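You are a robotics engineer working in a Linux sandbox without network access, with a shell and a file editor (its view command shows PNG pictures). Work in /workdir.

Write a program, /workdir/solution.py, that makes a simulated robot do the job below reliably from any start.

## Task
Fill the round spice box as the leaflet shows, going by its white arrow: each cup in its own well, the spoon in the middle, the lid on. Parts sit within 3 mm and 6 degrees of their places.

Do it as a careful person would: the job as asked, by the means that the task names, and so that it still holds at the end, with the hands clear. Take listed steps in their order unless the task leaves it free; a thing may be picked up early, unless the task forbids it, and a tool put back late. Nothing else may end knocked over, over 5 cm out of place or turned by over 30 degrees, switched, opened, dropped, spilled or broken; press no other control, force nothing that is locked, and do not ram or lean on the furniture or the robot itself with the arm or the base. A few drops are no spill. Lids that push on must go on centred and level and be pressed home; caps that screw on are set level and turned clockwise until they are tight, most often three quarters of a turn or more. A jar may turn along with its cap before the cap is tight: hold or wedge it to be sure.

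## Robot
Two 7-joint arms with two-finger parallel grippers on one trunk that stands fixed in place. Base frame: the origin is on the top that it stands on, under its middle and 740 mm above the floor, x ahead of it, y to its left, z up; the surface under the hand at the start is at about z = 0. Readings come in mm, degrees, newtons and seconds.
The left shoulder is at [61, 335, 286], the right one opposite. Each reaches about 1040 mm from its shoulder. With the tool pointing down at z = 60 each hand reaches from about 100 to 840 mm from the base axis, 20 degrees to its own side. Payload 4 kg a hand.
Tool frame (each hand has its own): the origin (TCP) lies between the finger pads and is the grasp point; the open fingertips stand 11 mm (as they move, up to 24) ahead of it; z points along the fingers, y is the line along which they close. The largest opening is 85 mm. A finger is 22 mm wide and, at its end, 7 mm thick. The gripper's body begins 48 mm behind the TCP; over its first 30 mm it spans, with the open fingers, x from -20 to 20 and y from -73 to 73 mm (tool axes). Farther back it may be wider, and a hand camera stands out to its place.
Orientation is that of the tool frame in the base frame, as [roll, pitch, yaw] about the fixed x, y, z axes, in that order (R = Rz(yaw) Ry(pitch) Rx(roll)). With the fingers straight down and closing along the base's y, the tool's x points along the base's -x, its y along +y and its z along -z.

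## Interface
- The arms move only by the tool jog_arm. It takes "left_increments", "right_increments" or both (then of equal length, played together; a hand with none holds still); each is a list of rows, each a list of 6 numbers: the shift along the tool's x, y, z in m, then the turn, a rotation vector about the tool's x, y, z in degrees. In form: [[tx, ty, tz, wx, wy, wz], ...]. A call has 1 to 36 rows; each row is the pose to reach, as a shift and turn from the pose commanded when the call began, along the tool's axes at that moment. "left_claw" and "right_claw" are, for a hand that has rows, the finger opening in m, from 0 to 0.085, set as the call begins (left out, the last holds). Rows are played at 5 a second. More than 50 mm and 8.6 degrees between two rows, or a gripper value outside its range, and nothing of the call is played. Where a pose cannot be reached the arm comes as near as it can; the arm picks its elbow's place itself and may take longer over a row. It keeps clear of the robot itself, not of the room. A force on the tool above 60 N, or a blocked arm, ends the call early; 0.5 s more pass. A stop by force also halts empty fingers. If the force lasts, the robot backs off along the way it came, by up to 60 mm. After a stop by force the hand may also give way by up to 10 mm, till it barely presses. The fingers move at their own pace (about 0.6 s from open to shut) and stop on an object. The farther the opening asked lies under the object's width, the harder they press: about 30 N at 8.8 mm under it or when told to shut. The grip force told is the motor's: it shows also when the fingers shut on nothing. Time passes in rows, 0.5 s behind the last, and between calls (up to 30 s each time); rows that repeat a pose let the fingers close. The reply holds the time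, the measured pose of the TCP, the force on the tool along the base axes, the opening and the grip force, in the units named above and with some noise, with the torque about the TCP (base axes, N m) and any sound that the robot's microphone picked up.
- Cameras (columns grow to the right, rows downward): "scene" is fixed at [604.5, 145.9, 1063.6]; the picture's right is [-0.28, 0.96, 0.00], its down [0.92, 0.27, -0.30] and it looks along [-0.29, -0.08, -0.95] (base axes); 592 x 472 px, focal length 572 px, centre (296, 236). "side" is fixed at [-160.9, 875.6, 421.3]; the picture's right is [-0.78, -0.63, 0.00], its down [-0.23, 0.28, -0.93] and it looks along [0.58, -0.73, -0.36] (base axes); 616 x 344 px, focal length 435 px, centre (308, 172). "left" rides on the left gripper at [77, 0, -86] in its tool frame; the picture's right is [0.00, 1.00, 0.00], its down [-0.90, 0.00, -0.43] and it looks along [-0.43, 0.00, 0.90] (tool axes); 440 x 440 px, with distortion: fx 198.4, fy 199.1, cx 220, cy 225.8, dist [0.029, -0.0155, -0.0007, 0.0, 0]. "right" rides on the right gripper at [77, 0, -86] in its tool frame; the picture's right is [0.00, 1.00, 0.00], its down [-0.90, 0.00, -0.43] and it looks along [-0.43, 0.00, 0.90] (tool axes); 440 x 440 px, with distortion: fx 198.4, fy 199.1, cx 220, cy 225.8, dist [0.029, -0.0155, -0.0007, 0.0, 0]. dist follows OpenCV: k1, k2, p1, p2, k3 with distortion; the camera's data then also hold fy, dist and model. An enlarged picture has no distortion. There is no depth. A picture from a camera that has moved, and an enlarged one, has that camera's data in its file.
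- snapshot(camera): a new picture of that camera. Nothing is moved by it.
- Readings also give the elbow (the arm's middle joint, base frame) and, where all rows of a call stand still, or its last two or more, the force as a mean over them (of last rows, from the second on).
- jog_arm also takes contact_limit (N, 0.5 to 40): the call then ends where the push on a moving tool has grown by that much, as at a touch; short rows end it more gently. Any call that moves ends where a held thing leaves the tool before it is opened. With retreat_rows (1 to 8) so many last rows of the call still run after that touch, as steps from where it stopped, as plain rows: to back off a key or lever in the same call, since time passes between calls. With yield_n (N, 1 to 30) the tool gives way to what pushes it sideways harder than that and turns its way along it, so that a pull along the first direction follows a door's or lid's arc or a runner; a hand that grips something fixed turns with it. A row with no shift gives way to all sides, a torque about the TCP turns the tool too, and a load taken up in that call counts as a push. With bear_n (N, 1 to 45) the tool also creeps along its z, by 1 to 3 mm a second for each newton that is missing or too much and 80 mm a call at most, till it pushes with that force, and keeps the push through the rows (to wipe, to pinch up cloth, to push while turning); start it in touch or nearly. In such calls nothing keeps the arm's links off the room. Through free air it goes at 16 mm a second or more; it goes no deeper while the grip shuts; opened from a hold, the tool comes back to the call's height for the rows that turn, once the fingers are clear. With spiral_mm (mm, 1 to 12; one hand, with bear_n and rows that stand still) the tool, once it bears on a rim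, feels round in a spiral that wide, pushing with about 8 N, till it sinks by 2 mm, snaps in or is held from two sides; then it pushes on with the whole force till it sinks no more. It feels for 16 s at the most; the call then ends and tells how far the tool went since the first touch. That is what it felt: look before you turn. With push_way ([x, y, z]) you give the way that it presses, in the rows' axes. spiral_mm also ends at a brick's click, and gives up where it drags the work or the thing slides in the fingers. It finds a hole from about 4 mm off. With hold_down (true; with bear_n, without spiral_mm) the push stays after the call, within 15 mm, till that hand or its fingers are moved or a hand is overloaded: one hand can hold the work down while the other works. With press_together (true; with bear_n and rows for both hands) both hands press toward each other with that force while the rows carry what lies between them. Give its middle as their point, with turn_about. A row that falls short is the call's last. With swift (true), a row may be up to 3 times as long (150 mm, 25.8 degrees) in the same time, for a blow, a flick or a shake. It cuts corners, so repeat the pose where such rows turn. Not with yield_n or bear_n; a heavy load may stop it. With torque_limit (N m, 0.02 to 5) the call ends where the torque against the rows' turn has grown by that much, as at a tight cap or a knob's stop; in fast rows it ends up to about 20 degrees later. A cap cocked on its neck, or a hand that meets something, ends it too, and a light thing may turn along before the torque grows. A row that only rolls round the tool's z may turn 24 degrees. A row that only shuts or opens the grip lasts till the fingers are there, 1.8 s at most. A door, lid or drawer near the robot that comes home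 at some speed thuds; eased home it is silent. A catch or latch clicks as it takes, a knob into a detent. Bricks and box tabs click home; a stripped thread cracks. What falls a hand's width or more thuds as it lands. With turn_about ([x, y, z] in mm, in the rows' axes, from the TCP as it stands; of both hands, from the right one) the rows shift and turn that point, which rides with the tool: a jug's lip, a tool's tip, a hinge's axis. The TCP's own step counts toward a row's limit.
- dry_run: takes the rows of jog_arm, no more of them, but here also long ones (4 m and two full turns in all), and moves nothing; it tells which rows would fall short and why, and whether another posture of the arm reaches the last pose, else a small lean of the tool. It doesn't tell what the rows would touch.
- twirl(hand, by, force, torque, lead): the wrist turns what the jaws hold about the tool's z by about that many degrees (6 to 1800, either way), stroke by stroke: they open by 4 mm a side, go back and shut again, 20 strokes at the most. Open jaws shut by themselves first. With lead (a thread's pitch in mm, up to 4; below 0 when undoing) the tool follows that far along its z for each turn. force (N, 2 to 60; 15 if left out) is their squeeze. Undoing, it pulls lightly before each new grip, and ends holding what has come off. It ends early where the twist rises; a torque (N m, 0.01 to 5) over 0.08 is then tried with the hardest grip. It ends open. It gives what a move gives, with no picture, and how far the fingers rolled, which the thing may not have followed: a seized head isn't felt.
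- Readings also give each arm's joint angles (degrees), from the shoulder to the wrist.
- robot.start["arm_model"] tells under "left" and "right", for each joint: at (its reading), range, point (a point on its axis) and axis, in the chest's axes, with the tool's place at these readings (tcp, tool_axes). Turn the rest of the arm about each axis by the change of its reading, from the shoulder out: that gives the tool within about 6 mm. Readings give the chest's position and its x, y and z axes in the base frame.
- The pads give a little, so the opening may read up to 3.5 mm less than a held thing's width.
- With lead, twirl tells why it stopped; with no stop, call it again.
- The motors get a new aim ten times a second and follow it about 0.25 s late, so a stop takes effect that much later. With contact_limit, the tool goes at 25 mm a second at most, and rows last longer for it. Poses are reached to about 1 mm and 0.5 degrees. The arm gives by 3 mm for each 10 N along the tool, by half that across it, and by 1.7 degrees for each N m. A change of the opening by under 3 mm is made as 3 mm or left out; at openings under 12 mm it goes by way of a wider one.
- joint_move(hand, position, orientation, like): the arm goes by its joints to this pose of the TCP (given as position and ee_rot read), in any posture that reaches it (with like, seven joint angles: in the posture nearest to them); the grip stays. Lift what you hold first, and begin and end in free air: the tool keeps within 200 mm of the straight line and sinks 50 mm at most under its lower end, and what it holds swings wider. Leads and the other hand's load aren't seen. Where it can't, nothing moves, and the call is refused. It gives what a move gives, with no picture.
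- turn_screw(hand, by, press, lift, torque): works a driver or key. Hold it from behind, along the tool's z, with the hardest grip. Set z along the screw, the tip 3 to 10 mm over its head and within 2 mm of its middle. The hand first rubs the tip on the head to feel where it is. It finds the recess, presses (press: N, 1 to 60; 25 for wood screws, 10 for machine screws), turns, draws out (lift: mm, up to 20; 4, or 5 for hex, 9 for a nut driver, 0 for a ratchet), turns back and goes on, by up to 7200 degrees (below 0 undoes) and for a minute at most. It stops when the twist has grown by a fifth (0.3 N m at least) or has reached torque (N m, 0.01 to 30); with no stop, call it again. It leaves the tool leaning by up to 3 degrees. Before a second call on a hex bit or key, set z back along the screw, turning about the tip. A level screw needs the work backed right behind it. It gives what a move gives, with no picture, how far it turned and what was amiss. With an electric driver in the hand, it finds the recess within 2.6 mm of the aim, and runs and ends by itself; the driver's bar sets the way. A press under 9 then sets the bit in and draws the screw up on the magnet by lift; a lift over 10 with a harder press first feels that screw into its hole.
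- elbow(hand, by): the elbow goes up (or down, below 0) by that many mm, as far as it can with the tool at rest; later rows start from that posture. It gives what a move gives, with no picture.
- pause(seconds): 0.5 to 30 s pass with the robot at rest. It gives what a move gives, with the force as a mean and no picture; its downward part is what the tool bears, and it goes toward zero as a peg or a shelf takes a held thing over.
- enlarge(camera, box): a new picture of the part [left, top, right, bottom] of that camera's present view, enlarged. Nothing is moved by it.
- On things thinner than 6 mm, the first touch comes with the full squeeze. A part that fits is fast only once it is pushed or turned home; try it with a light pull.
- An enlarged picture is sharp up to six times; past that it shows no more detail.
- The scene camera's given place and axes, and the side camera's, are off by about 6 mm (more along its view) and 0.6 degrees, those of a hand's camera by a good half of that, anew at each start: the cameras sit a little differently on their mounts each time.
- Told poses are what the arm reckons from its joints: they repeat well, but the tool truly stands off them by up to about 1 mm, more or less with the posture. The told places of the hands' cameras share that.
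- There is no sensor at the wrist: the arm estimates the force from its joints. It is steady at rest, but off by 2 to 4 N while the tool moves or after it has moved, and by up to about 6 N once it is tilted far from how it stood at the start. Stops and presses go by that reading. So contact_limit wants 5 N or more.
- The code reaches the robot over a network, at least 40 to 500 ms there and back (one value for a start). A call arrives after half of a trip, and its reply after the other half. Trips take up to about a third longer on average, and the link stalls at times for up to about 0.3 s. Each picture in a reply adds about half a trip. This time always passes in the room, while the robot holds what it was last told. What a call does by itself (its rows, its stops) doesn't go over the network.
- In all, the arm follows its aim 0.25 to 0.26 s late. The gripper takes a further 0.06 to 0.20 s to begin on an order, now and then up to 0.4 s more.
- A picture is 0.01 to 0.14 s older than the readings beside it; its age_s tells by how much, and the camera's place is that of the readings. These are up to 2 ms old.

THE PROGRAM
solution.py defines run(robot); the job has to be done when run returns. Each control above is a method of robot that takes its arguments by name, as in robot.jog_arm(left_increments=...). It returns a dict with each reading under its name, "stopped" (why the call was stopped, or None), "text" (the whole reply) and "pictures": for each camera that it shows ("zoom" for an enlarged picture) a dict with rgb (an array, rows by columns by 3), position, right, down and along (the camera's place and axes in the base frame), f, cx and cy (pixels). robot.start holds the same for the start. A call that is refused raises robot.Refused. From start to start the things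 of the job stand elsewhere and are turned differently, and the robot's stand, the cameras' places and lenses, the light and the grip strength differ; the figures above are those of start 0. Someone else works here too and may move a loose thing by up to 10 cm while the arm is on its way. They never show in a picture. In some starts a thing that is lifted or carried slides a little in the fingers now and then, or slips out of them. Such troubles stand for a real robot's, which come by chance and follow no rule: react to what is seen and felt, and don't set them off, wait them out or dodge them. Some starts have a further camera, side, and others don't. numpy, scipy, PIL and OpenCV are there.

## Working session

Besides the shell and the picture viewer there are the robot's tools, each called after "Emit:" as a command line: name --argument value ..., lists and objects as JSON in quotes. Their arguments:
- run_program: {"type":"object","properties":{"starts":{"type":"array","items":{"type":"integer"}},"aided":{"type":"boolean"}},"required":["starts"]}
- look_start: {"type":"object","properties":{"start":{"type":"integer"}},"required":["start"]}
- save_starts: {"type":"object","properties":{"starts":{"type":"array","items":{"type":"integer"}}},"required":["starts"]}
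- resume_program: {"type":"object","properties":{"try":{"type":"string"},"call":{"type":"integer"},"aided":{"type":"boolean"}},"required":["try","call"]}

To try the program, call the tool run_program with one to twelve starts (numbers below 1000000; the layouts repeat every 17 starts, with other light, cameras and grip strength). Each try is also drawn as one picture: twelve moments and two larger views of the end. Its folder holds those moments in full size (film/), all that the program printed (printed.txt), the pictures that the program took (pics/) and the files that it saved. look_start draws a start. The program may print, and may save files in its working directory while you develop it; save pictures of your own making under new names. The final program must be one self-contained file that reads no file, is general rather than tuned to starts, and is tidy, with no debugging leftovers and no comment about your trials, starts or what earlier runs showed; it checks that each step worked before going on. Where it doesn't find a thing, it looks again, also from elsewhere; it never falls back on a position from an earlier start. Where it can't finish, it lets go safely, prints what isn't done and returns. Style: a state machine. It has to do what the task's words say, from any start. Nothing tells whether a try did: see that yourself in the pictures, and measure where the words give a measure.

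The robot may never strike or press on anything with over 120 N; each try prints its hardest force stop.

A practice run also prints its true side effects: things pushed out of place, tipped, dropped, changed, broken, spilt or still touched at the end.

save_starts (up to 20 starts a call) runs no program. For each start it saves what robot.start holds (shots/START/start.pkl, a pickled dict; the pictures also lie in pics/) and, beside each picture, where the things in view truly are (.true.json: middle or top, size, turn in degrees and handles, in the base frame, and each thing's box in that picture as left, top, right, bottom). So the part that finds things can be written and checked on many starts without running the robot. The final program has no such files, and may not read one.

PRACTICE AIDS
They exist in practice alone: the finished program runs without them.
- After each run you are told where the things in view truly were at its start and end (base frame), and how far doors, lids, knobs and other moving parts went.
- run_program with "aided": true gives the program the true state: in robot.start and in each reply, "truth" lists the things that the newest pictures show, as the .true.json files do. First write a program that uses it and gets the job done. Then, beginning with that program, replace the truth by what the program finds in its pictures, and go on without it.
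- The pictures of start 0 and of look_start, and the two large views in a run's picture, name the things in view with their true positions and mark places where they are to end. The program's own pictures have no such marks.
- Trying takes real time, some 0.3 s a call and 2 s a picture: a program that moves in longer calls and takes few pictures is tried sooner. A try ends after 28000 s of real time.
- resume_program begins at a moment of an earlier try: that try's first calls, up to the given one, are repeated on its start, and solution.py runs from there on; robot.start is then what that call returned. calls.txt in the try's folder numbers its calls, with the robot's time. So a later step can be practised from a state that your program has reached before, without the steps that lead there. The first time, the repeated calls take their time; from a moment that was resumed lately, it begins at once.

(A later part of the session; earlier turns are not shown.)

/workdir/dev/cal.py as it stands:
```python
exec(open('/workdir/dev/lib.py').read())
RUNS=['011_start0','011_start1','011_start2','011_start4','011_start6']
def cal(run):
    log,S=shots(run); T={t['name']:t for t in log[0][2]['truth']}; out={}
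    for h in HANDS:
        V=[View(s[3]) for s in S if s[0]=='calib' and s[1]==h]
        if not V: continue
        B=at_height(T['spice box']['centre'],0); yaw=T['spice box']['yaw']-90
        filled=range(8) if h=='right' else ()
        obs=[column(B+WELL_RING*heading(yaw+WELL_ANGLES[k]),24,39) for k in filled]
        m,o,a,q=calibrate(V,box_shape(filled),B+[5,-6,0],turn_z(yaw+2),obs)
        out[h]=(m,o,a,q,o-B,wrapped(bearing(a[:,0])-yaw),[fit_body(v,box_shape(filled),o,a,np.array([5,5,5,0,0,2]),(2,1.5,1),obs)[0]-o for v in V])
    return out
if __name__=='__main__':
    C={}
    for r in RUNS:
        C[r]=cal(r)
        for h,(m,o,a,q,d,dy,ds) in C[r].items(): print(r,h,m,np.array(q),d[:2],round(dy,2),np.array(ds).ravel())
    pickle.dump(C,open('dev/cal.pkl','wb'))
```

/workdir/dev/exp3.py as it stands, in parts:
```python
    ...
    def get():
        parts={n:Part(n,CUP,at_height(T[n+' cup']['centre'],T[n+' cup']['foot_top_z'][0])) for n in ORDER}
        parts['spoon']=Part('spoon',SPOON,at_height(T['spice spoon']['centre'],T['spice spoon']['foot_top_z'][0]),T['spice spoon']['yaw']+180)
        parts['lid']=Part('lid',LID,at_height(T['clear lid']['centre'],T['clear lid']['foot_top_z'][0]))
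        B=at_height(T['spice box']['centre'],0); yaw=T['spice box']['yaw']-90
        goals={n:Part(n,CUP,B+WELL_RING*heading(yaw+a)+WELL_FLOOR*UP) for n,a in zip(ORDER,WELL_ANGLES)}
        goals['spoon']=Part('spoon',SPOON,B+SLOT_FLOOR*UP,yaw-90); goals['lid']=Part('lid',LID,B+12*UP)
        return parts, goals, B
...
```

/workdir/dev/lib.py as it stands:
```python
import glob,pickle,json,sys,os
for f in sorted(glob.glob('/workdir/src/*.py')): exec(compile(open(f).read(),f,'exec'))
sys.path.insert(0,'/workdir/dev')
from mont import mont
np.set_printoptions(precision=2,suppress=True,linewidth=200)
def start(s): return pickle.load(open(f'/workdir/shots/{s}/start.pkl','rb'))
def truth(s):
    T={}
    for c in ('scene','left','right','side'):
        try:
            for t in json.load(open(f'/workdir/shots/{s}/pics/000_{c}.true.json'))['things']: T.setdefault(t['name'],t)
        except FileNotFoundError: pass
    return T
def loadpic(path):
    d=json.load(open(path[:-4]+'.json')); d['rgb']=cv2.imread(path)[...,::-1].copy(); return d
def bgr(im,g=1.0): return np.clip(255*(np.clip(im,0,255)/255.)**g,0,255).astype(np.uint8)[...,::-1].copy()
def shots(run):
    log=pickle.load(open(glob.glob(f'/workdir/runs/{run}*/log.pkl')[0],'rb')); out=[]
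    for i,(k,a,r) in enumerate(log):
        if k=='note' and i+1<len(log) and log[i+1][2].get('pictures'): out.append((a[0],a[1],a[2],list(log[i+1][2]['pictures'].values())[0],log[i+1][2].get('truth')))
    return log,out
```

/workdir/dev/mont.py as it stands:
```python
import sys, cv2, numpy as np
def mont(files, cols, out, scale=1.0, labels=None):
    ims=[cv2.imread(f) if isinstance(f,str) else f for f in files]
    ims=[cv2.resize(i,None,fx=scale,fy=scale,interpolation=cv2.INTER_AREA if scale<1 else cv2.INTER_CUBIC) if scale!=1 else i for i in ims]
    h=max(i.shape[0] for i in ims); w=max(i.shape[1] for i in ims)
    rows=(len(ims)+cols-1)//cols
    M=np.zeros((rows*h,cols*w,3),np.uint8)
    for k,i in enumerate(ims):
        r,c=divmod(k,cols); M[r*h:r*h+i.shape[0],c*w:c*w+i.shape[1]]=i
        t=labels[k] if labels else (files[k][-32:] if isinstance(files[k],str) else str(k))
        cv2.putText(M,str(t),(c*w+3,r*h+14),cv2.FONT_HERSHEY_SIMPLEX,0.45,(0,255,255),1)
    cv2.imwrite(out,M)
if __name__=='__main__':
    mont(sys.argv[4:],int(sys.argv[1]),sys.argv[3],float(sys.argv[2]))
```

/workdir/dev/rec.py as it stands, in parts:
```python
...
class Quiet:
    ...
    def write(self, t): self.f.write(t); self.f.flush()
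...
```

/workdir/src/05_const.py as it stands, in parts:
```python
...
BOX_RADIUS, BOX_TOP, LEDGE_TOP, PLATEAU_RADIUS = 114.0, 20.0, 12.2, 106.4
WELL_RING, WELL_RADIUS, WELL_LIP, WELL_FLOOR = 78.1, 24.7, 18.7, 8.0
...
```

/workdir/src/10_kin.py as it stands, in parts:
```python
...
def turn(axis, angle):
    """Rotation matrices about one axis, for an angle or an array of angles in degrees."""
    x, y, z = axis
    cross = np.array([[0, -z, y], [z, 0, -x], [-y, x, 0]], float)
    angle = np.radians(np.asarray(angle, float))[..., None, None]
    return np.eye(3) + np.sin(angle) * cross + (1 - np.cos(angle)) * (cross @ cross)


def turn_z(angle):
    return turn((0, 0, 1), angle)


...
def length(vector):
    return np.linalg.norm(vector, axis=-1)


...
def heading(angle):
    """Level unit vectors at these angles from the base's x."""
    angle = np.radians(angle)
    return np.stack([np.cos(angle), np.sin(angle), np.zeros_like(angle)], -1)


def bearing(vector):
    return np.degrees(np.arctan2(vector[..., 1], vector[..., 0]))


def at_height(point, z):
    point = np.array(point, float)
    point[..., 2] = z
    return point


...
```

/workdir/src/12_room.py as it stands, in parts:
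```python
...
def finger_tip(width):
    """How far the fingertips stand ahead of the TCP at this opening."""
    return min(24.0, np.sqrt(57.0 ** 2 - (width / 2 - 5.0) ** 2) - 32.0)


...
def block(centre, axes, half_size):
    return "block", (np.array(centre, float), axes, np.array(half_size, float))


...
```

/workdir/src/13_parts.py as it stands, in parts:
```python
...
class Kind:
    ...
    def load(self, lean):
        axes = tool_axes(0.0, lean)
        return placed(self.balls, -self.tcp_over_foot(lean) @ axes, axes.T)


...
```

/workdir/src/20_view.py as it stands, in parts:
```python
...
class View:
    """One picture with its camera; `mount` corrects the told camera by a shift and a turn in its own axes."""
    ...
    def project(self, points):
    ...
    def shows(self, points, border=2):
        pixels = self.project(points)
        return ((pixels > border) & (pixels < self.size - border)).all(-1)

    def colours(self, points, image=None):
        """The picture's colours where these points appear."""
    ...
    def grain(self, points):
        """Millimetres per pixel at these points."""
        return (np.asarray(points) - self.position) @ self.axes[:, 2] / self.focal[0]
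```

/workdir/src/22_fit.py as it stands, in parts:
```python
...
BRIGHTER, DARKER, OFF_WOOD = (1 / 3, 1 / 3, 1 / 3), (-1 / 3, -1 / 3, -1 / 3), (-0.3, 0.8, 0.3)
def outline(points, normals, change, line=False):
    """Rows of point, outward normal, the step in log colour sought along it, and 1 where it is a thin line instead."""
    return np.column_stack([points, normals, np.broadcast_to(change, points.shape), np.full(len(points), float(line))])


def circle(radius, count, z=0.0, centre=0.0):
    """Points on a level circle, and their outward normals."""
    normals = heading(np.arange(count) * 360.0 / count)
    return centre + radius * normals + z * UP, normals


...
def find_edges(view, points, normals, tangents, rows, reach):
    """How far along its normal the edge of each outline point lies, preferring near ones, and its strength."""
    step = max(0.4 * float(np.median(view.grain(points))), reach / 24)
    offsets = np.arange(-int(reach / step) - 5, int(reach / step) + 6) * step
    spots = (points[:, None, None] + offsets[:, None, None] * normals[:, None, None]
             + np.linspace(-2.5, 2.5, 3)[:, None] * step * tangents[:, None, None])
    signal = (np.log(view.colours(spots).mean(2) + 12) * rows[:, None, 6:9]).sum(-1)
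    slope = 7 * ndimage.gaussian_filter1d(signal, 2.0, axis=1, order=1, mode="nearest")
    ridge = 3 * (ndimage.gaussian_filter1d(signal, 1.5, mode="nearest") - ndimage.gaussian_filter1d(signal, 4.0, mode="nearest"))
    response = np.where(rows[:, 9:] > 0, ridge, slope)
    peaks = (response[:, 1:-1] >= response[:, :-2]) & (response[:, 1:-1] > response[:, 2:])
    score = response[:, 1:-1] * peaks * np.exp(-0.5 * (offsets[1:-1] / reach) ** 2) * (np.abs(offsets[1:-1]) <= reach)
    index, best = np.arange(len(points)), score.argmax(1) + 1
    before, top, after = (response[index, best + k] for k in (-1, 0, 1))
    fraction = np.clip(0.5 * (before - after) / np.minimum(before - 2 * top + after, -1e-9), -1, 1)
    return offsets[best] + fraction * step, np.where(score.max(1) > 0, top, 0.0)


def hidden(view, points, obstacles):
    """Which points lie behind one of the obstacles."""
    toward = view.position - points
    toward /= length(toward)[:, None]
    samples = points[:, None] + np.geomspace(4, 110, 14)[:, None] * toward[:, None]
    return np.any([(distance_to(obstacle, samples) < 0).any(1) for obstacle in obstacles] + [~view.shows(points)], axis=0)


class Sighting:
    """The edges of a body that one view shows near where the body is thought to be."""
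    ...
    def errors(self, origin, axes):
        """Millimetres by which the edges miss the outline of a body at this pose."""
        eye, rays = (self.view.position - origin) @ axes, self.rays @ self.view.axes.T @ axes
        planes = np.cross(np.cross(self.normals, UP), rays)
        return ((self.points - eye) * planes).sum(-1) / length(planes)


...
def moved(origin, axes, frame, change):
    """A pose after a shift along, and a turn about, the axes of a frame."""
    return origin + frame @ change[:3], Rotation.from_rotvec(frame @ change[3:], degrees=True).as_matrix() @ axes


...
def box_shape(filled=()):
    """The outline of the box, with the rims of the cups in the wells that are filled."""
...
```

View /workdir/dev/m1.png

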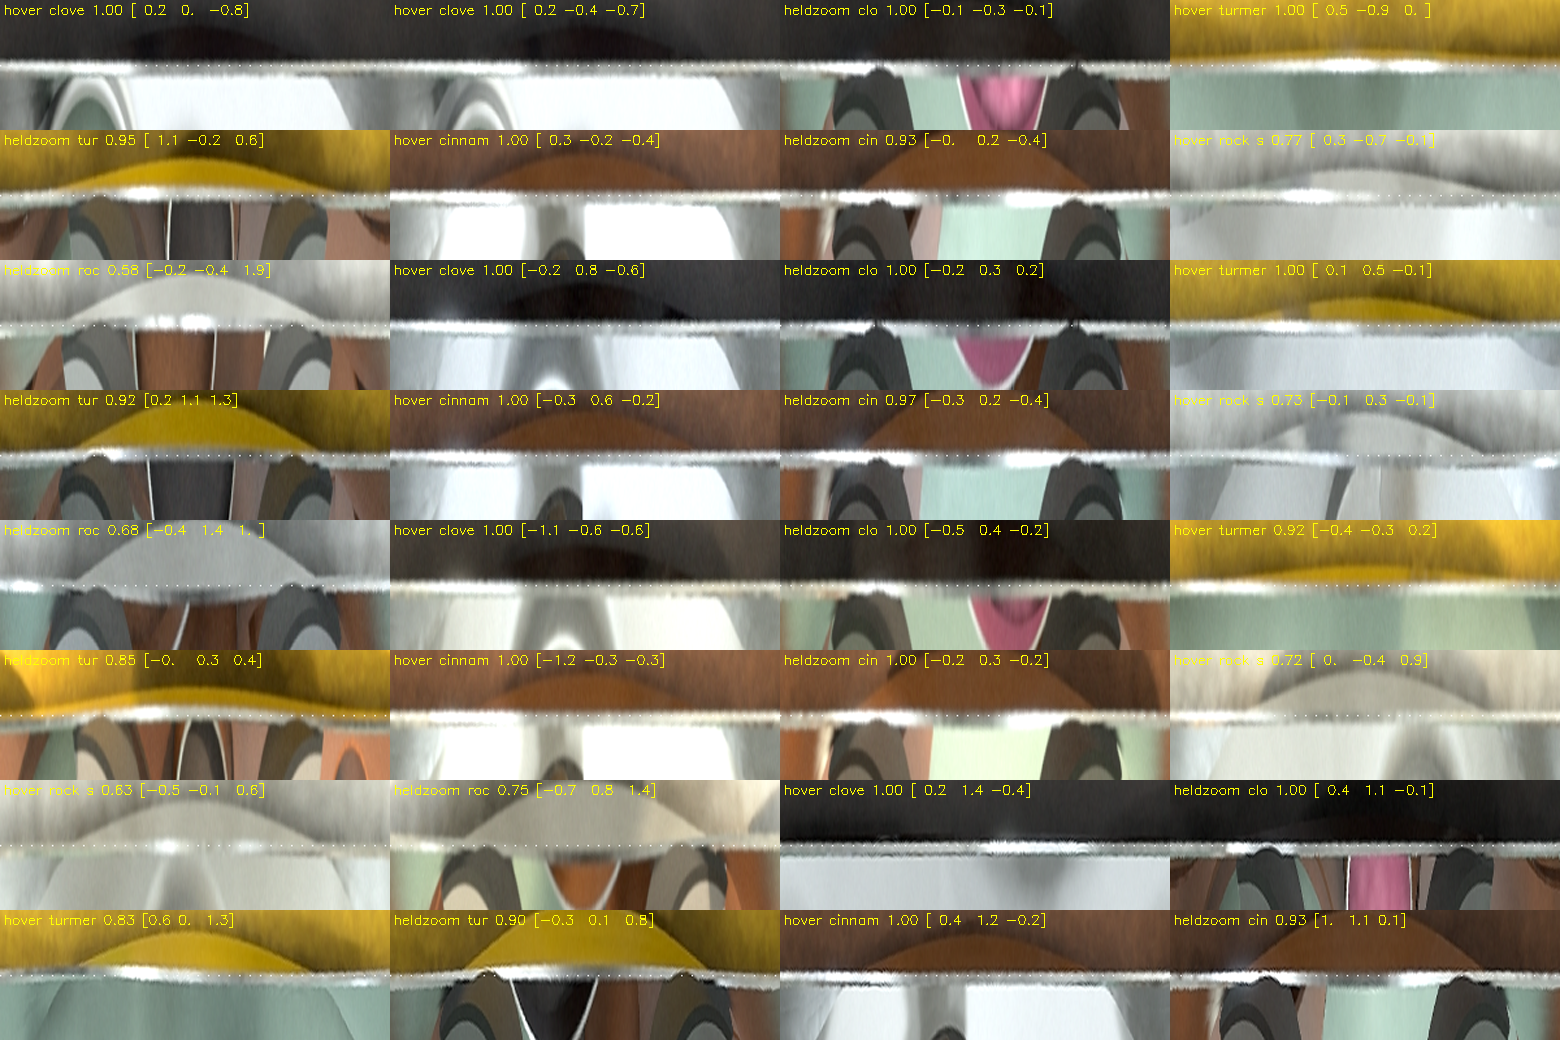

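```bash
cd /workdir; export OMP_NUM_THREADS=1; cat > dev/t2.py <<'E'
exec(open('/workdir/dev/lib.py').read())
C=pickle.load(open('dev/cal.pkl','rb'))
ims=[];labs=[];i2=[];l2=[]
for r in ['011_start0','011_start2','011_start6']:
    log,S=shots(r)
    for tag,h,rd,pic,tr in S:
        w=tag.split(' ',1)
        if w[-1]=='spoon' and w[0] in('hover','held','placed'):
            t=[t for t in tr if t['name']=='spice spoon'][0]; v=View(pic,C[r][h][0]); o=at_height(t['centre'],t['foot_top_z'][0]); R=turn_z(t['yaw']+180)
            x,y=np.meshgrid(np.arange(-50,50,0.2),np.arange(20,-20,-0.2))
            im=bgr(v.colours(o+np.stack([x,y,0*x+12],-1)@R.T)); im[::25,::25]=255; im[100,::5]=(0,0,255); im[::5,250]=(0,0,255); ims.append(im); labs.append(f'{tag} eye {((v.position-o)@R).round()}')
        if w[-1]=='lid' and w[0] in('hover','held','placed') and r!='011_start2':
            t=[t for t in tr if t['name']=='clear lid'][0]; v=View(pic,C[r][h][0]); o=at_height(t['centre'],t['foot_top_z'][0])
            im=cv2.resize(bgr(v.image),None,fx=1.5,fy=1.5,interpolation=cv2.INTER_CUBIC)
            for rad,z,col in((112.5,0,(0,0,255)),(13,61,(0,255,0)),(105,36,(255,0,0))):
                for p in v.project(o+circle(rad,24,z)[0]): cv2.circle(im,tuple((p*1.5).astype(int).tolist()),1,col,-1)
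            i2.append(im); l2.append(tag)
mont(ims,3,'dev/m1.png',1.0,labs); mont(i2,3,'dev/m2.png',1.0,l2)
E
python dev/t2.py
```

```text
(no output)
```

View /workdir/dev/m1.png

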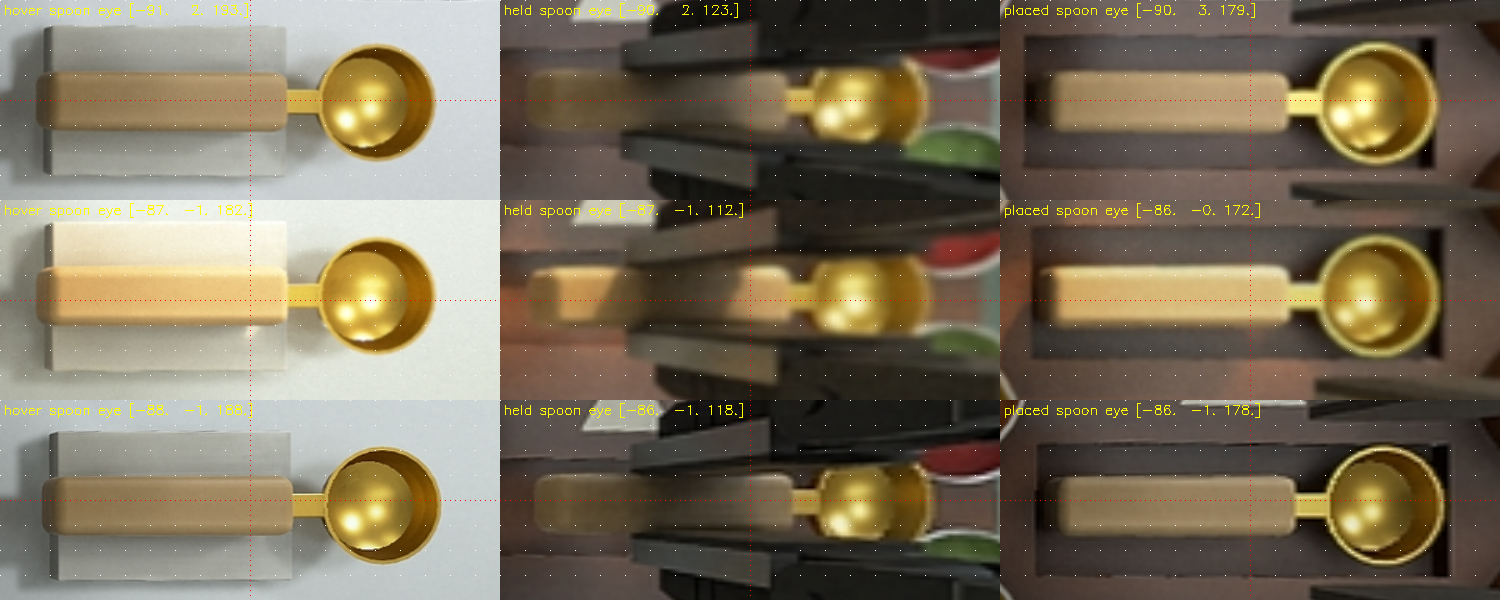

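View /workdir/dev/m2.png

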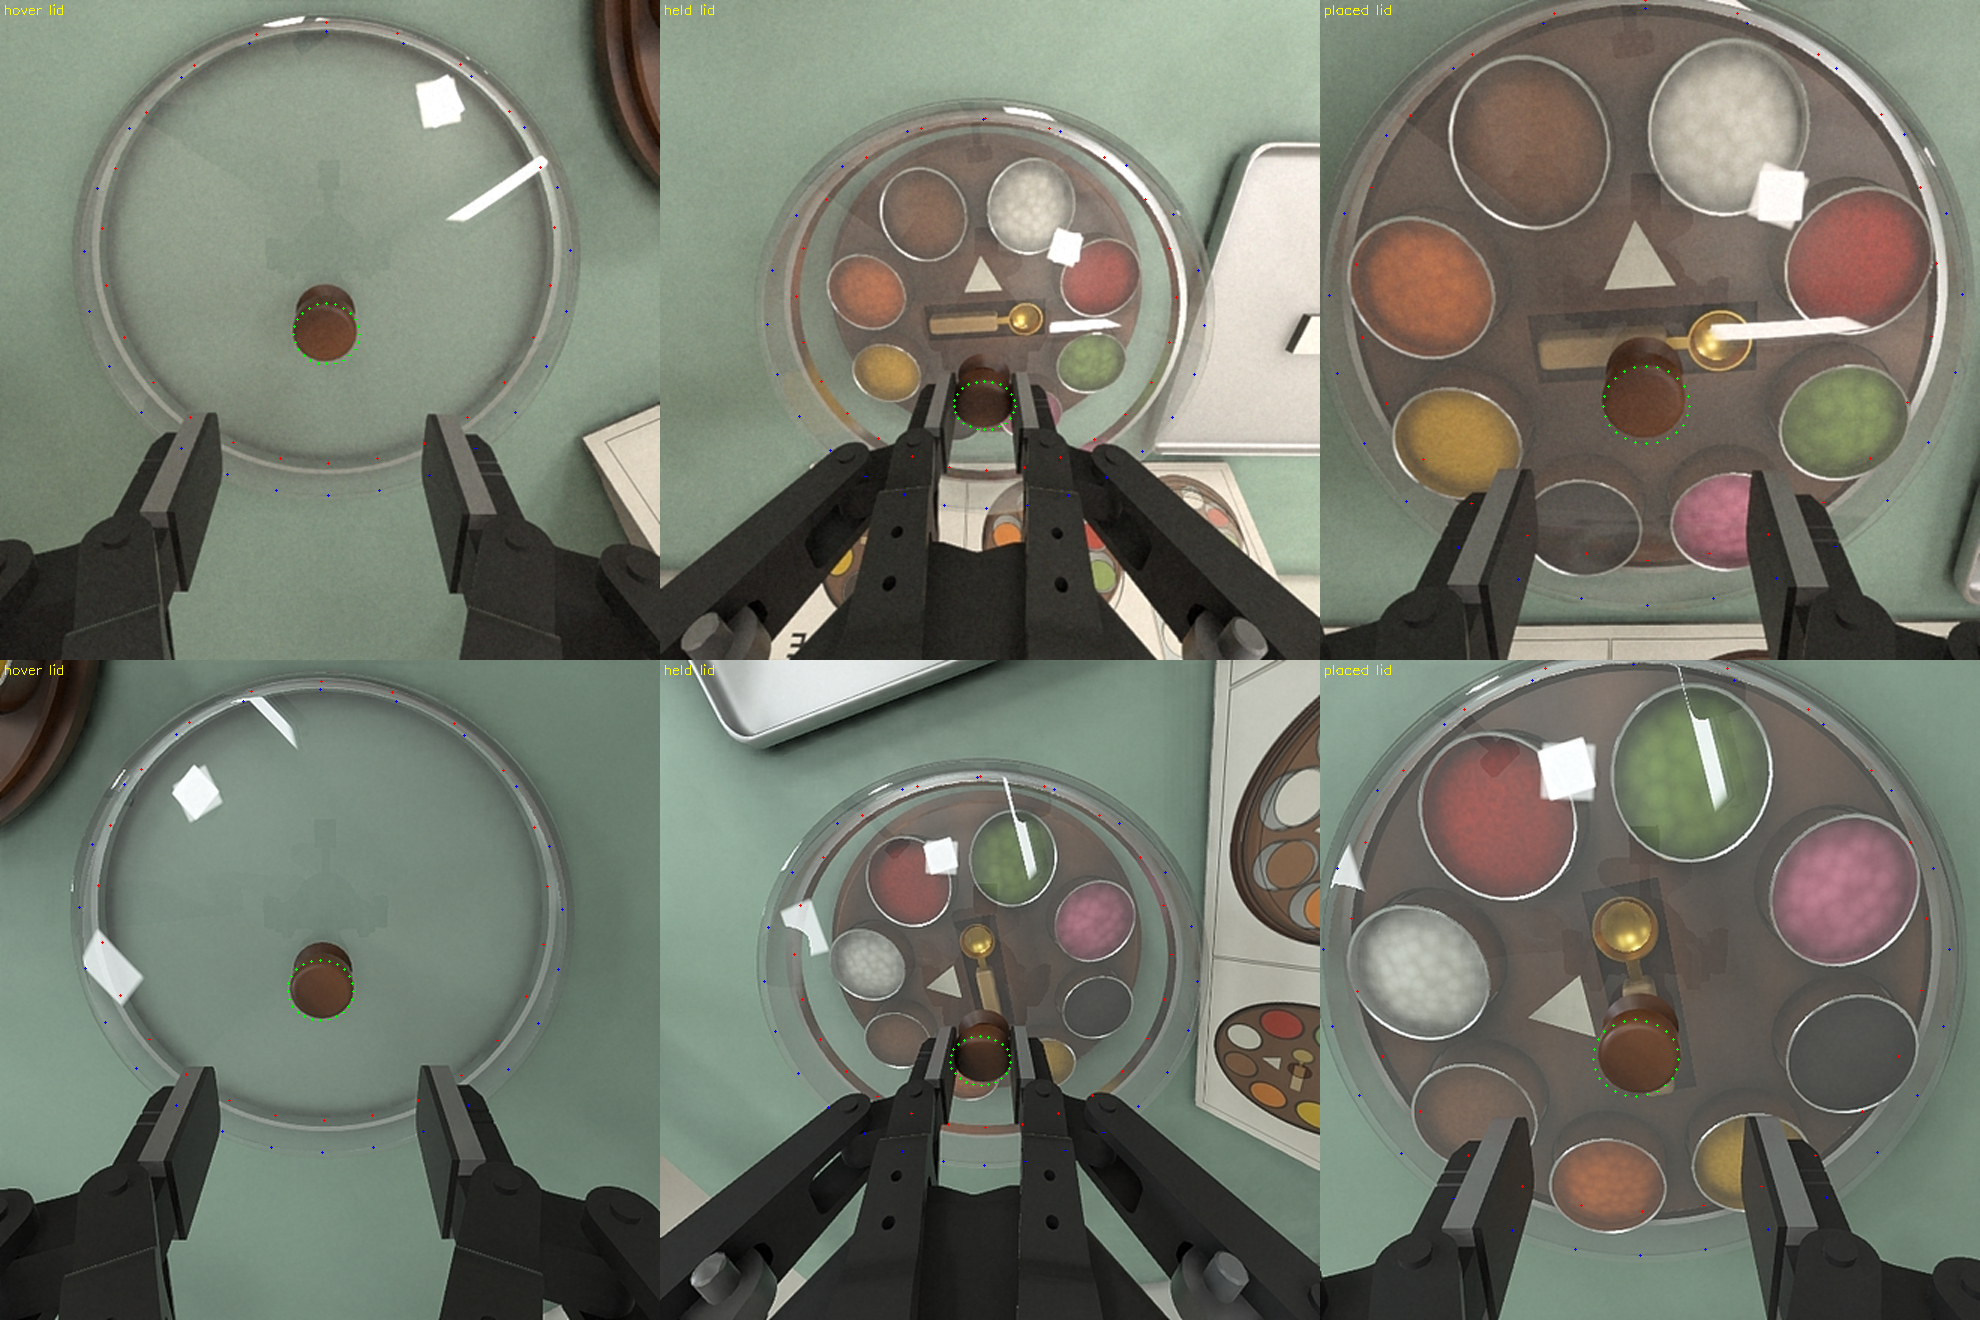

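```bash
cd /workdir; export OMP_NUM_THREADS=1; python - <<'E'
s=open('src/22_fit.py').read()
s=s.replace("""    signal = (np.log(view.colours(spots).mean(2) + 12) * rows[:, None, 6:9]).sum(-1)
""","""    colours = view.colours(spots).mean(2) + 12
    signal = (colours / colours.mean(1, keepdims=True) * rows[:, None, 6:9]).sum(-1)
""")
open('src/22_fit.py','w').write(s)
E
python dev/cal.py | cut -c1-110
cat > dev/t3.py <<'E'
exec(open('/workdir/dev/lib.py').read())
C=pickle.load(open('dev/cal.pkl','rb'))
def data(pred):
    out=[]
    for r in C:
        log,S=shots(r)
        for tag,h,rd,pic,tr in S:
            w=tag.split(' ',1)
            if len(w)==2 and pred(*w):
                nm={'lid':'clear lid','spoon':'spice spoon'}.get(w[1],w[1]+' cup')
                t=[t for t in tr if t['name']==nm]
                if not t: continue
                t=t[0]; ax=Rotation.from_euler('xyz',rd[h+'_ee_rot'],degrees=True).as_matrix()
                out.append((View(pic,C[r][h][0]),at_height(t['centre'],t['foot_top_z'][0]),turn_z(t['yaw']+180),tag,np.array(rd[h+'_position']),ax,rd[h+'_width']))
    return out
def fingers(tcp,ax,w):
    tip=finger_tip(w)
    return [block(tcp+ax@[0,s*(w/2+y),tip-z],ax,(x,y+0.7,h)) for s in(-1,1) for x,y,z,h in((12,4,20,21),(14,8,32,18),(20,17,62,26))]+[block(tcp+ax@[0,0,-70],ax,(20,75,24))]
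def bundle(D,shape,g,reaches,names):
    g=np.array(g,float); ch=np.zeros((len(D),6)); sig=np.array([1,1,.7,.01,.01,.5])
    for reach in reaches:
        seen=[Sighting(d[0],shape(g),*moved(d[1],d[2],np.eye(3),c),reach,fingers(*d[4:])) for d,c in zip(D,ch)]
        idx=[]
        for d,c,s in zip(D,ch,seen):
            o,a=moved(d[1],d[2],np.eye(3),c); rows=shape(g)((d[0].position-o)@a); idx.append(~hidden(d[0],o+rows[:,:3]@a.T,fingers(*d[4:])))
        def res(x):
            out=[]
            for d,c,s,i in zip(D,x[len(g):].reshape(-1,6),seen,idx):
                o,a=moved(d[1],d[2],np.eye(3),c); s.points=shape(x[:len(g)])((d[0].position-o)@a)[i,:3]; out.append(s.errors(o,a)*s.weights)
            return np.r_[np.concatenate(out),(x[len(g):].reshape(-1,6)/sig).ravel()*0.5,(x[:len(g)]-g)*0.05]
        f=least_squares(res,np.r_[g,ch.ravel()],loss='soft_l1',f_scale=0.3,max_nfev=8); g,ch=f.x[:len(g)],f.x[len(g):].reshape(-1,6)
    print(dict(zip(names.split(),g.round(2).tolist())),'med',np.median(abs(f.fun)).round(2)); print(ch[:,:3].round(1).ravel())
    return g
if __name__=='__main__':
    COOL=(-.6,-.2,.8)
    def spoon(g):
        x0,x1,w,z,bx,br,bz=g
        sides=np.array([(x,s*w,z) for s in(-1,1) for x in np.linspace(-36,6,15)]); n=np.array([(0,s,0) for s in(-1,1) for x in range(15)],float)
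        p,nb=circle(br,36,bz,np.array([bx,0,0])); k=nb[:,0]>-.9
        ends=np.array([(x1,y,z) for y in(-4,-3.5,3.5,4)])
        rows=np.concatenate([outline(sides,n,(-.3,-.7,.6)),outline(p[k],nb[k],(-.3,-.7,.6)),outline(ends,np.array([[1.,0,0]]*4),(-.3,-.7,.6))])
        return lambda eye: rows
    D=data(lambda a,b:b=='spoon' and a in('hover','placed'))
    log,S=shots('010'); 
    bundle(D,spoon,[-39,9,6,11,28,12,8],(2,1.5,1),'x0 x1 w z bx br bz')
    def lid(g):
        r1,z1,r2,z2,r3,z3,kr,kz,kz2=g
        return lambda eye: np.concatenate([outline(*circle(r1,60,z1),BRIGHTER),outline(*circle(r2,60,z2),DARKER),outline(*circle(r3,60,z3),(-.8,1.6,-.6)),outline(*[a[(circle(1,30)[1]@(eye/length(eye[:2])))<.3] for a in circle(kr,30,kz)],OFF_WOOD)])
    D=data(lambda a,b:b=='lid' and a in('hover','held'))
    bundle(D,lid,[109,7,113,8,111,34,13,60,53],(3,2,2,1.5,1.5),'r1 z1 r2 z2 r3 z3 kr kz kz2')
    D=data(lambda a,b:b in('clove','turmeric','chilli') and a in('hover','heldzoom'))[:16]
    bundle(D,lambda g:(lambda eye:outline(*circle(g[0],40,g[1]),(0,.4,.6))),[23,32],(1.5,1),'r z')
E
python dev/t3.py
```

```text
011_start0 left [ 2.23  2.19 -7.09 -0.08 -0.01 -0.05] [0.95 0.93 0.83] [ 0.44 -0.9 ] -0.17 [-0.11  0.11  0.09 
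011_start0 right [ 2.03 -1.82 -2.46  0.13 -0.08 -0.07] [0.92 0.94 0.92] [-0.22 -0.94] -0.49 [-0.01 -0.01  0.01
011_start1 left [-0.36 -3.72 -6.28 -0.35  0.22  0.1 ] [0.95 0.94 0.9 ] [0.06 0.12] -0.67 [ 0.03  0.11  0.05  0
011_start1 right [-2.69 -0.63  1.04  0.11  0.    0.03] [0.93 0.94 0.93] [0.76 0.29] -0.09 [ 0.11  0.   -0.16 -
011_start2 left [-0.62  0.02  3.99  0.24 -0.14 -0.06] [0.88 0.91 0.88] [-0.71  0.15] -0.27 [ 0.05 -0.16 -0.02 
011_start2 right [ 0.9   0.56 -2.06  0.23  0.12  0.04] [0.92 0.92 0.89] [-0.2  -0.43] -0.23 [ 0.01 -0.05 -0.05
011_start4 left [ 0.39  2.42 -1.76 -0.02  0.08  0.03] [0.89 0.94 0.85] [-0.22  0.03] 0.5 [-0.03 -0.01 -0.05  0
011_start6 left [ 0.24  2.54 -1.95  0.01 -0.03 -0.04] [0.88 0.94 0.9 ] [-0.2  1.4] -0.02 [ 0.03  0.08 -0.27  0
011_start6 right [ 4.13  0.27 -4.45 -0.19  0.01 -0.06] [0.93 0.93 0.9 ] [ 0.84 -0.32] 0.14 [-0.04  0.02 -0.15 
{'x0': -39.0, 'x1': -28.69, 'w': 3.59, 'z': 75.74, 'bx': -12.19, 'br': 8.02, 'bz': 68.19} med 0.06
[-0.2  1.   0.5 -0.4 -1.7  0.2  0.2 -0.2 -0.   0.3 -2.5  0.1 -0.2  0.4 -0.4 -0.7 -1.5 -0.3 -0.8  1.9  0.2  0.2  1.2 -0.1]Traceback (most recent call last):
  File "/workdir/dev/t3.py", line 50, in <module>
    bundle(D,lid,[109,7,113,8,111,34,13,60,53],(3,2,2,1.5,1.5),'r1 z1 r2 z2 r3 z3 kr kz kz2')
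    ~~~~~~^^^^^^^^^^^^^^^^^^^^^^^^^^^^^^^^^^^^^^^^^^^^^^^^^^^^^^^^^^^^^^^^^^^^^^^^^^^^^^^^^^^
  File "/workdir/dev/t3.py", line 31, in bundle
    f=least_squares(res,np.r_[g,ch.ravel()],loss='soft_l1',f_scale=0.3,max_nfev=8); g,ch=f.x[:len(g)],f.x[len(g):].reshape(-1,6)
    return func(*args, **kwargs)
    result = trf(vector_fun.fun, vector_fun.jac, x0, f0, J0, lb, ub, ftol, xtol,
                 gtol, max_nfev, x_scale, loss_function, tr_solver,
                 tr_options.copy(), verbose, callback=callback_wrapped)
    return trf_no_bounds(
        fun, jac, x0, f0, J0, ftol, xtol, gtol, max_nfev, x_scale,
        loss_function, tr_solver, tr_options, verbose, callback=callback)
    f_new = fun(x_new)
    self._update_fun()
    ~~~~~~~~~~~~~~~~^^
    self.f = self.fun_wrapped(xp_copy(self.x))
             ~~~~~~~~~~~~~~~~^^^^^^^^^^^^^^^^^
    return np.atleast_1d(self.fun(x))
                         ~~~~~~~~^^^
    return self.f(x, *self.args, **self.kwargs)
           ~~~~~~^^^^^^^^^^^^^^^^^^^^^^^^^^^^^^
  File "/workdir/dev/t3.py", line 29, in res
    o,a=moved(d[1],d[2],np.eye(3),c); s.points=shape(x[:len(g)])((d[0].position-o)@a)[i,:3]; out.append(s.errors(o,a)*s.weights)
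                                               ~~~~~~~~~~~~~~~~~~~~~~~~~~~~~~~~~~~~~~^^^^^^
IndexError: boolean index did not match indexed array along axis 0; size of axis is 198 but size of corresponding boolean axis is 197
```

```bash
cd /workdir; export OMP_NUM_THREADS=1; python - <<'E'
s=open('dev/t3.py').read()
s=s.replace("    bundle(D,spoon,","    #bundle(D,spoon,").replace("outline(*[a[(circle(1,30)[1]@(eye/length(eye[:2])))<.3] for a in circle(kr,30,kz)],OFF_WOOD)","outline(*[a[8:23]@turn_z(bearing(eye)).T for a in circle(kr,30,kz)],OFF_WOOD)")
s+='''
    for r in C:
        log,S=shots(r); m,o,a=C[r]['left'][:3]
        for s in S:
            if s[0]=='calib' and s[1]=='left':
                v=View(s[3],m); se=Sighting(v,box_shape(),o,a,1.5,()); e=se.errors(o,a); rr=length(se.points[:,:2]); z=se.points[:,2]
                kinds={'slot':(z==20)&(rr<50)&(se.points[:,0]<15),'arrow':(z==20)&(rr<50)&(se.points[:,0]>15),'well':z==WELL_LIP,'s0':z==0,'s1':z==LEDGE_TOP,'s2':(z==20)&(rr>100)}
                print({k:(round(float(np.median(e[i])),2),round(float(np.std(e[i])),2)) for k,i in kinds.items() if i.any()}); break
'''
open('dev/t3.py','w').write(s)
E
python dev/t3.py
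```

```text
{'r1': 108.54, 'z1': 10.6, 'r2': 111.86, 'z2': 10.72, 'r3': 109.56, 'z3': 36.27, 'kr': 12.53, 'kz': 59.87, 'kz2': 53.0} med 0.07
[-0.6 -0.5 -0.1 -0.3 -0.4  0.7  1.   0.3  0.1  0.4  1.4  1.3 -0.6 -0.2 -0.2 -0.3 -1.   0.   0.5 -0.  -0.4  0.8  0.7 -0.5]
{'r': 23.13, 'z': 32.07} med 0.02
[ 0.3 -0.3 -0.2  0.3 -0.8 -0.2 -0.1 -0.6  0.   0.4 -0.7 -0.1  0.9 -0.3 -0.4  0.4 -0.6 -0.1  0.6 -0.5  0.3 -0.1  0.5 -0.1 -0.2  0.   0.3 -0.1  0.5  0.2  0.2  1.2  0.2 -0.3  0.5  0.1 -0.4  0.6 -0.1
 -1.  -0.9 -0.2 -0.6 -0.  -0.1 -0.5 -0.2  0.3]
{'slot': (-0.07, 0.1), 'arrow': (-0.07, 0.19), 'well': (-0.08, 0.33), 's1': (-0.02, 0.11)}
{'slot': (-0.04, 0.12), 'arrow': (0.05, 0.1), 'well': (-0.05, 0.28), 's1': (-0.01, 0.14)}
{'slot': (0.11, 0.3), 'arrow': (-0.03, 0.25), 'well': (-0.1, 0.36), 's1': (0.06, 0.22)}
{'slot': (0.04, 0.11), 'arrow': (0.04, 0.16), 'well': (-0.09, 0.38), 's1': (0.02, 0.12)}
{'slot': (0.04, 0.12), 'arrow': (0.17, 0.06), 'well': (-0.01, 0.4), 's1': (0.13, 0.28)}
```

```bash
cd /workdir; export OMP_NUM_THREADS=1; cat > dev/t4.py <<'E'
exec(open('/workdir/dev/lib.py').read())
ORDER=['cardamom','rose petal','clove','turmeric','dried peel','cinnamon','rock sugar','chilli']
def chroma(l): return np.stack([l.mean(-1),l[...,0]-l[...,1],(l[...,0]+l[...,1])/2-l[...,2]],-1)
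def table_colour(v):
    x,y=np.meshgrid(np.arange(-100,700,12.),np.arange(-600,600,12.)); p=np.stack([x,y,0*x],-1).reshape(-1,3); p=p[v.shows(p)]
    l=np.log(v.colours(p)+6); g=l[:,1]-(l[:,0]+l[:,2])/2+0.3*(l[:,1]-l[:,0])
    top=np.quantile(g,0.9); return np.median(l[(g>top-0.07)&(g<top+0.04)],0)
R={}
for s in list(range(34))+[40,57,74]:
    d=start(s)
    for c in ('scene','left','right'):
        v=View(d['pictures'][c]); tb=table_colour(v); R.setdefault('table',[]).append(chroma(tb))
        for t in json.load(open(f'/workdir/shots/{s}/pics/000_{c}.true.json'))['things']:
            b=t['box']; w,h=b[2]-b[0],b[3]-b[1]
            if t['name'].endswith(' cup') and min(w,h)>12 and b[0]>1 and b[1]>1 and b[2]<v.size[0]-2 and b[3]<v.size[1]-2:
                o=at_height(t['centre'],t['foot_top_z'][1]); 
                pc=v.project(at_height(o,t['centre'][2])); sh=np.array([(b[0]+b[2])/2,(b[1]+b[3])/2])-pc
                if length(sh)*v.grain(o)>25 or min(w,h)*v.grain(o)<42: continue
                u=(v.project(o+circle(7,8)[0])+sh).astype(int); R.setdefault(t['name'],[]).append(chroma(np.median(np.log(v.image[u[:,1],u[:,0]]+6),0)-tb))
            if t['name']=='spice box' and min(w,h)*v.grain(t['centre'])>215:
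                p=at_height(t['centre'],20)+circle(70,40)[0]; R.setdefault('box',[]).append(chroma(np.median(np.log(v.colours(p)+6),0)-tb))
            if t['name']=='cup tray':
                p=at_height(t['centre'],4)+circle(55,40)[0]
                if v.shows(p).all(): R.setdefault('tray',[]).append(chroma(np.median(np.log(v.colours(p)+6),0)-tb))
for k,a in R.items():
    a=np.array(a); print(f'{k:16s}',len(a),np.median(a,0),np.quantile(a,.04,0),np.quantile(a,.96,0))
E
python dev/t4.py
```

```text
Traceback (most recent call last):
  File "/workdir/dev/t4.py", line 14, in <module>
    b=t['box']; w,h=b[2]-b[0],b[3]-b[1]
      ~^^^^^^^
KeyError: 'box'
```

```bash
cd /workdir; export OMP_NUM_THREADS=1; sed -i "s/            b=t\['box'\]; w,h/            b=t.get('box',[0,0,0,0]); w,h/" dev/t4.py; python dev/t4.py
```

```text
table            111 [ 4.76 -0.11  0.06] [ 4.58 -0.16  0.01] [ 4.93 -0.06  0.13]
box              76 [-0.7   0.43  0.29] [-0.95  0.32  0.17] [-0.41  0.55  0.5 ]
turmeric cup     65 [-0.21  0.38  1.37] [-0.33  0.36  1.31] [-0.03  0.4   1.48]
clove cup        77 [-0.94  0.21  0.06] [-1.04  0.18  0.03] [-0.78  0.25  0.08]
rose petal cup   35 [0.04 0.68 0.04] [-0.08  0.65  0.03] [0.26 0.71 0.08]
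cardamom cup     71 [-0.29 -0.04  0.5 ] [-0.41 -0.05  0.46] [-0.12 -0.02  0.54]
chilli cup       95 [-0.62  1.14  0.59] [-0.76  1.1   0.56] [-0.43  1.19  0.64]
rock sugar cup   65 [0.38 0.15 0.02] [0.26 0.13 0.01] [0.56 0.16 0.04]
cinnamon cup     101 [-0.5   0.52  0.49] [-0.64  0.49  0.44] [-0.32  0.55  0.52]
dried peel cup   103 [-0.35  0.75  1.04] [-0.55  0.72  0.98] [-0.16  0.77  1.1 ]
tray             82 [ 0.24  0.12 -0.03] [-0.    0.1  -0.05] [ 0.43  0.14 -0.  ]
```

```bash
cd /workdir; export OMP_NUM_THREADS=1; cat > dev/t5.py <<'E'
exec(open('/workdir/dev/lib.py').read())
C=pickle.load(open('dev/cal.pkl','rb'))
ims=[]
def rect(v,L):
    u=heading(L['yaw']+90.); foot=at_height(L['centre'],0)-96.5*u
    ax=turn_z(L['yaw']+0.)@turn((1,0,0),62)
    x,y=np.meshgrid(np.arange(-240,240,0.75),np.arange(330,-30,-0.75))
    im=bgr(v.colours(foot+np.stack([x,y,0*x],-1)@ax.T)); im[40::40,::4]=(0,0,255); im[::4,::40]=(0,0,255); return im
for r in ['011_start1','011_start2','011_start6']:
    log,S=shots(r); L=[t for t in log[0][2]['truth'] if 'leaflet' in t['name']][0]
    ims.append(rect(View([s for s in S if s[0]=='survey'][0][3]),L))
for r in ['011_start1','011_start2','011_start6']:
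    log,S=shots(r); L=[t for t in log[0][2]['truth'] if 'leaflet' in t['name']][0]
    ims.append(rect(View([s for s in S if s[0]=='wide'][0][3],C[r]['left'][0]),L))
mont(ims,3,'dev/m1.png',1.0)
ims=[]
for r in ['011_start0','011_start1','011_start2','011_start4','011_start6','010']:
    log,S=shots(r); ims.append(bgr([x[2] for x in log if x[0]=='snapshot'][0]['pictures']['scene']['rgb']))
mont(ims,3,'dev/m2.png',0.8)
E
python dev/t5.py
```

```text
(no output)
```

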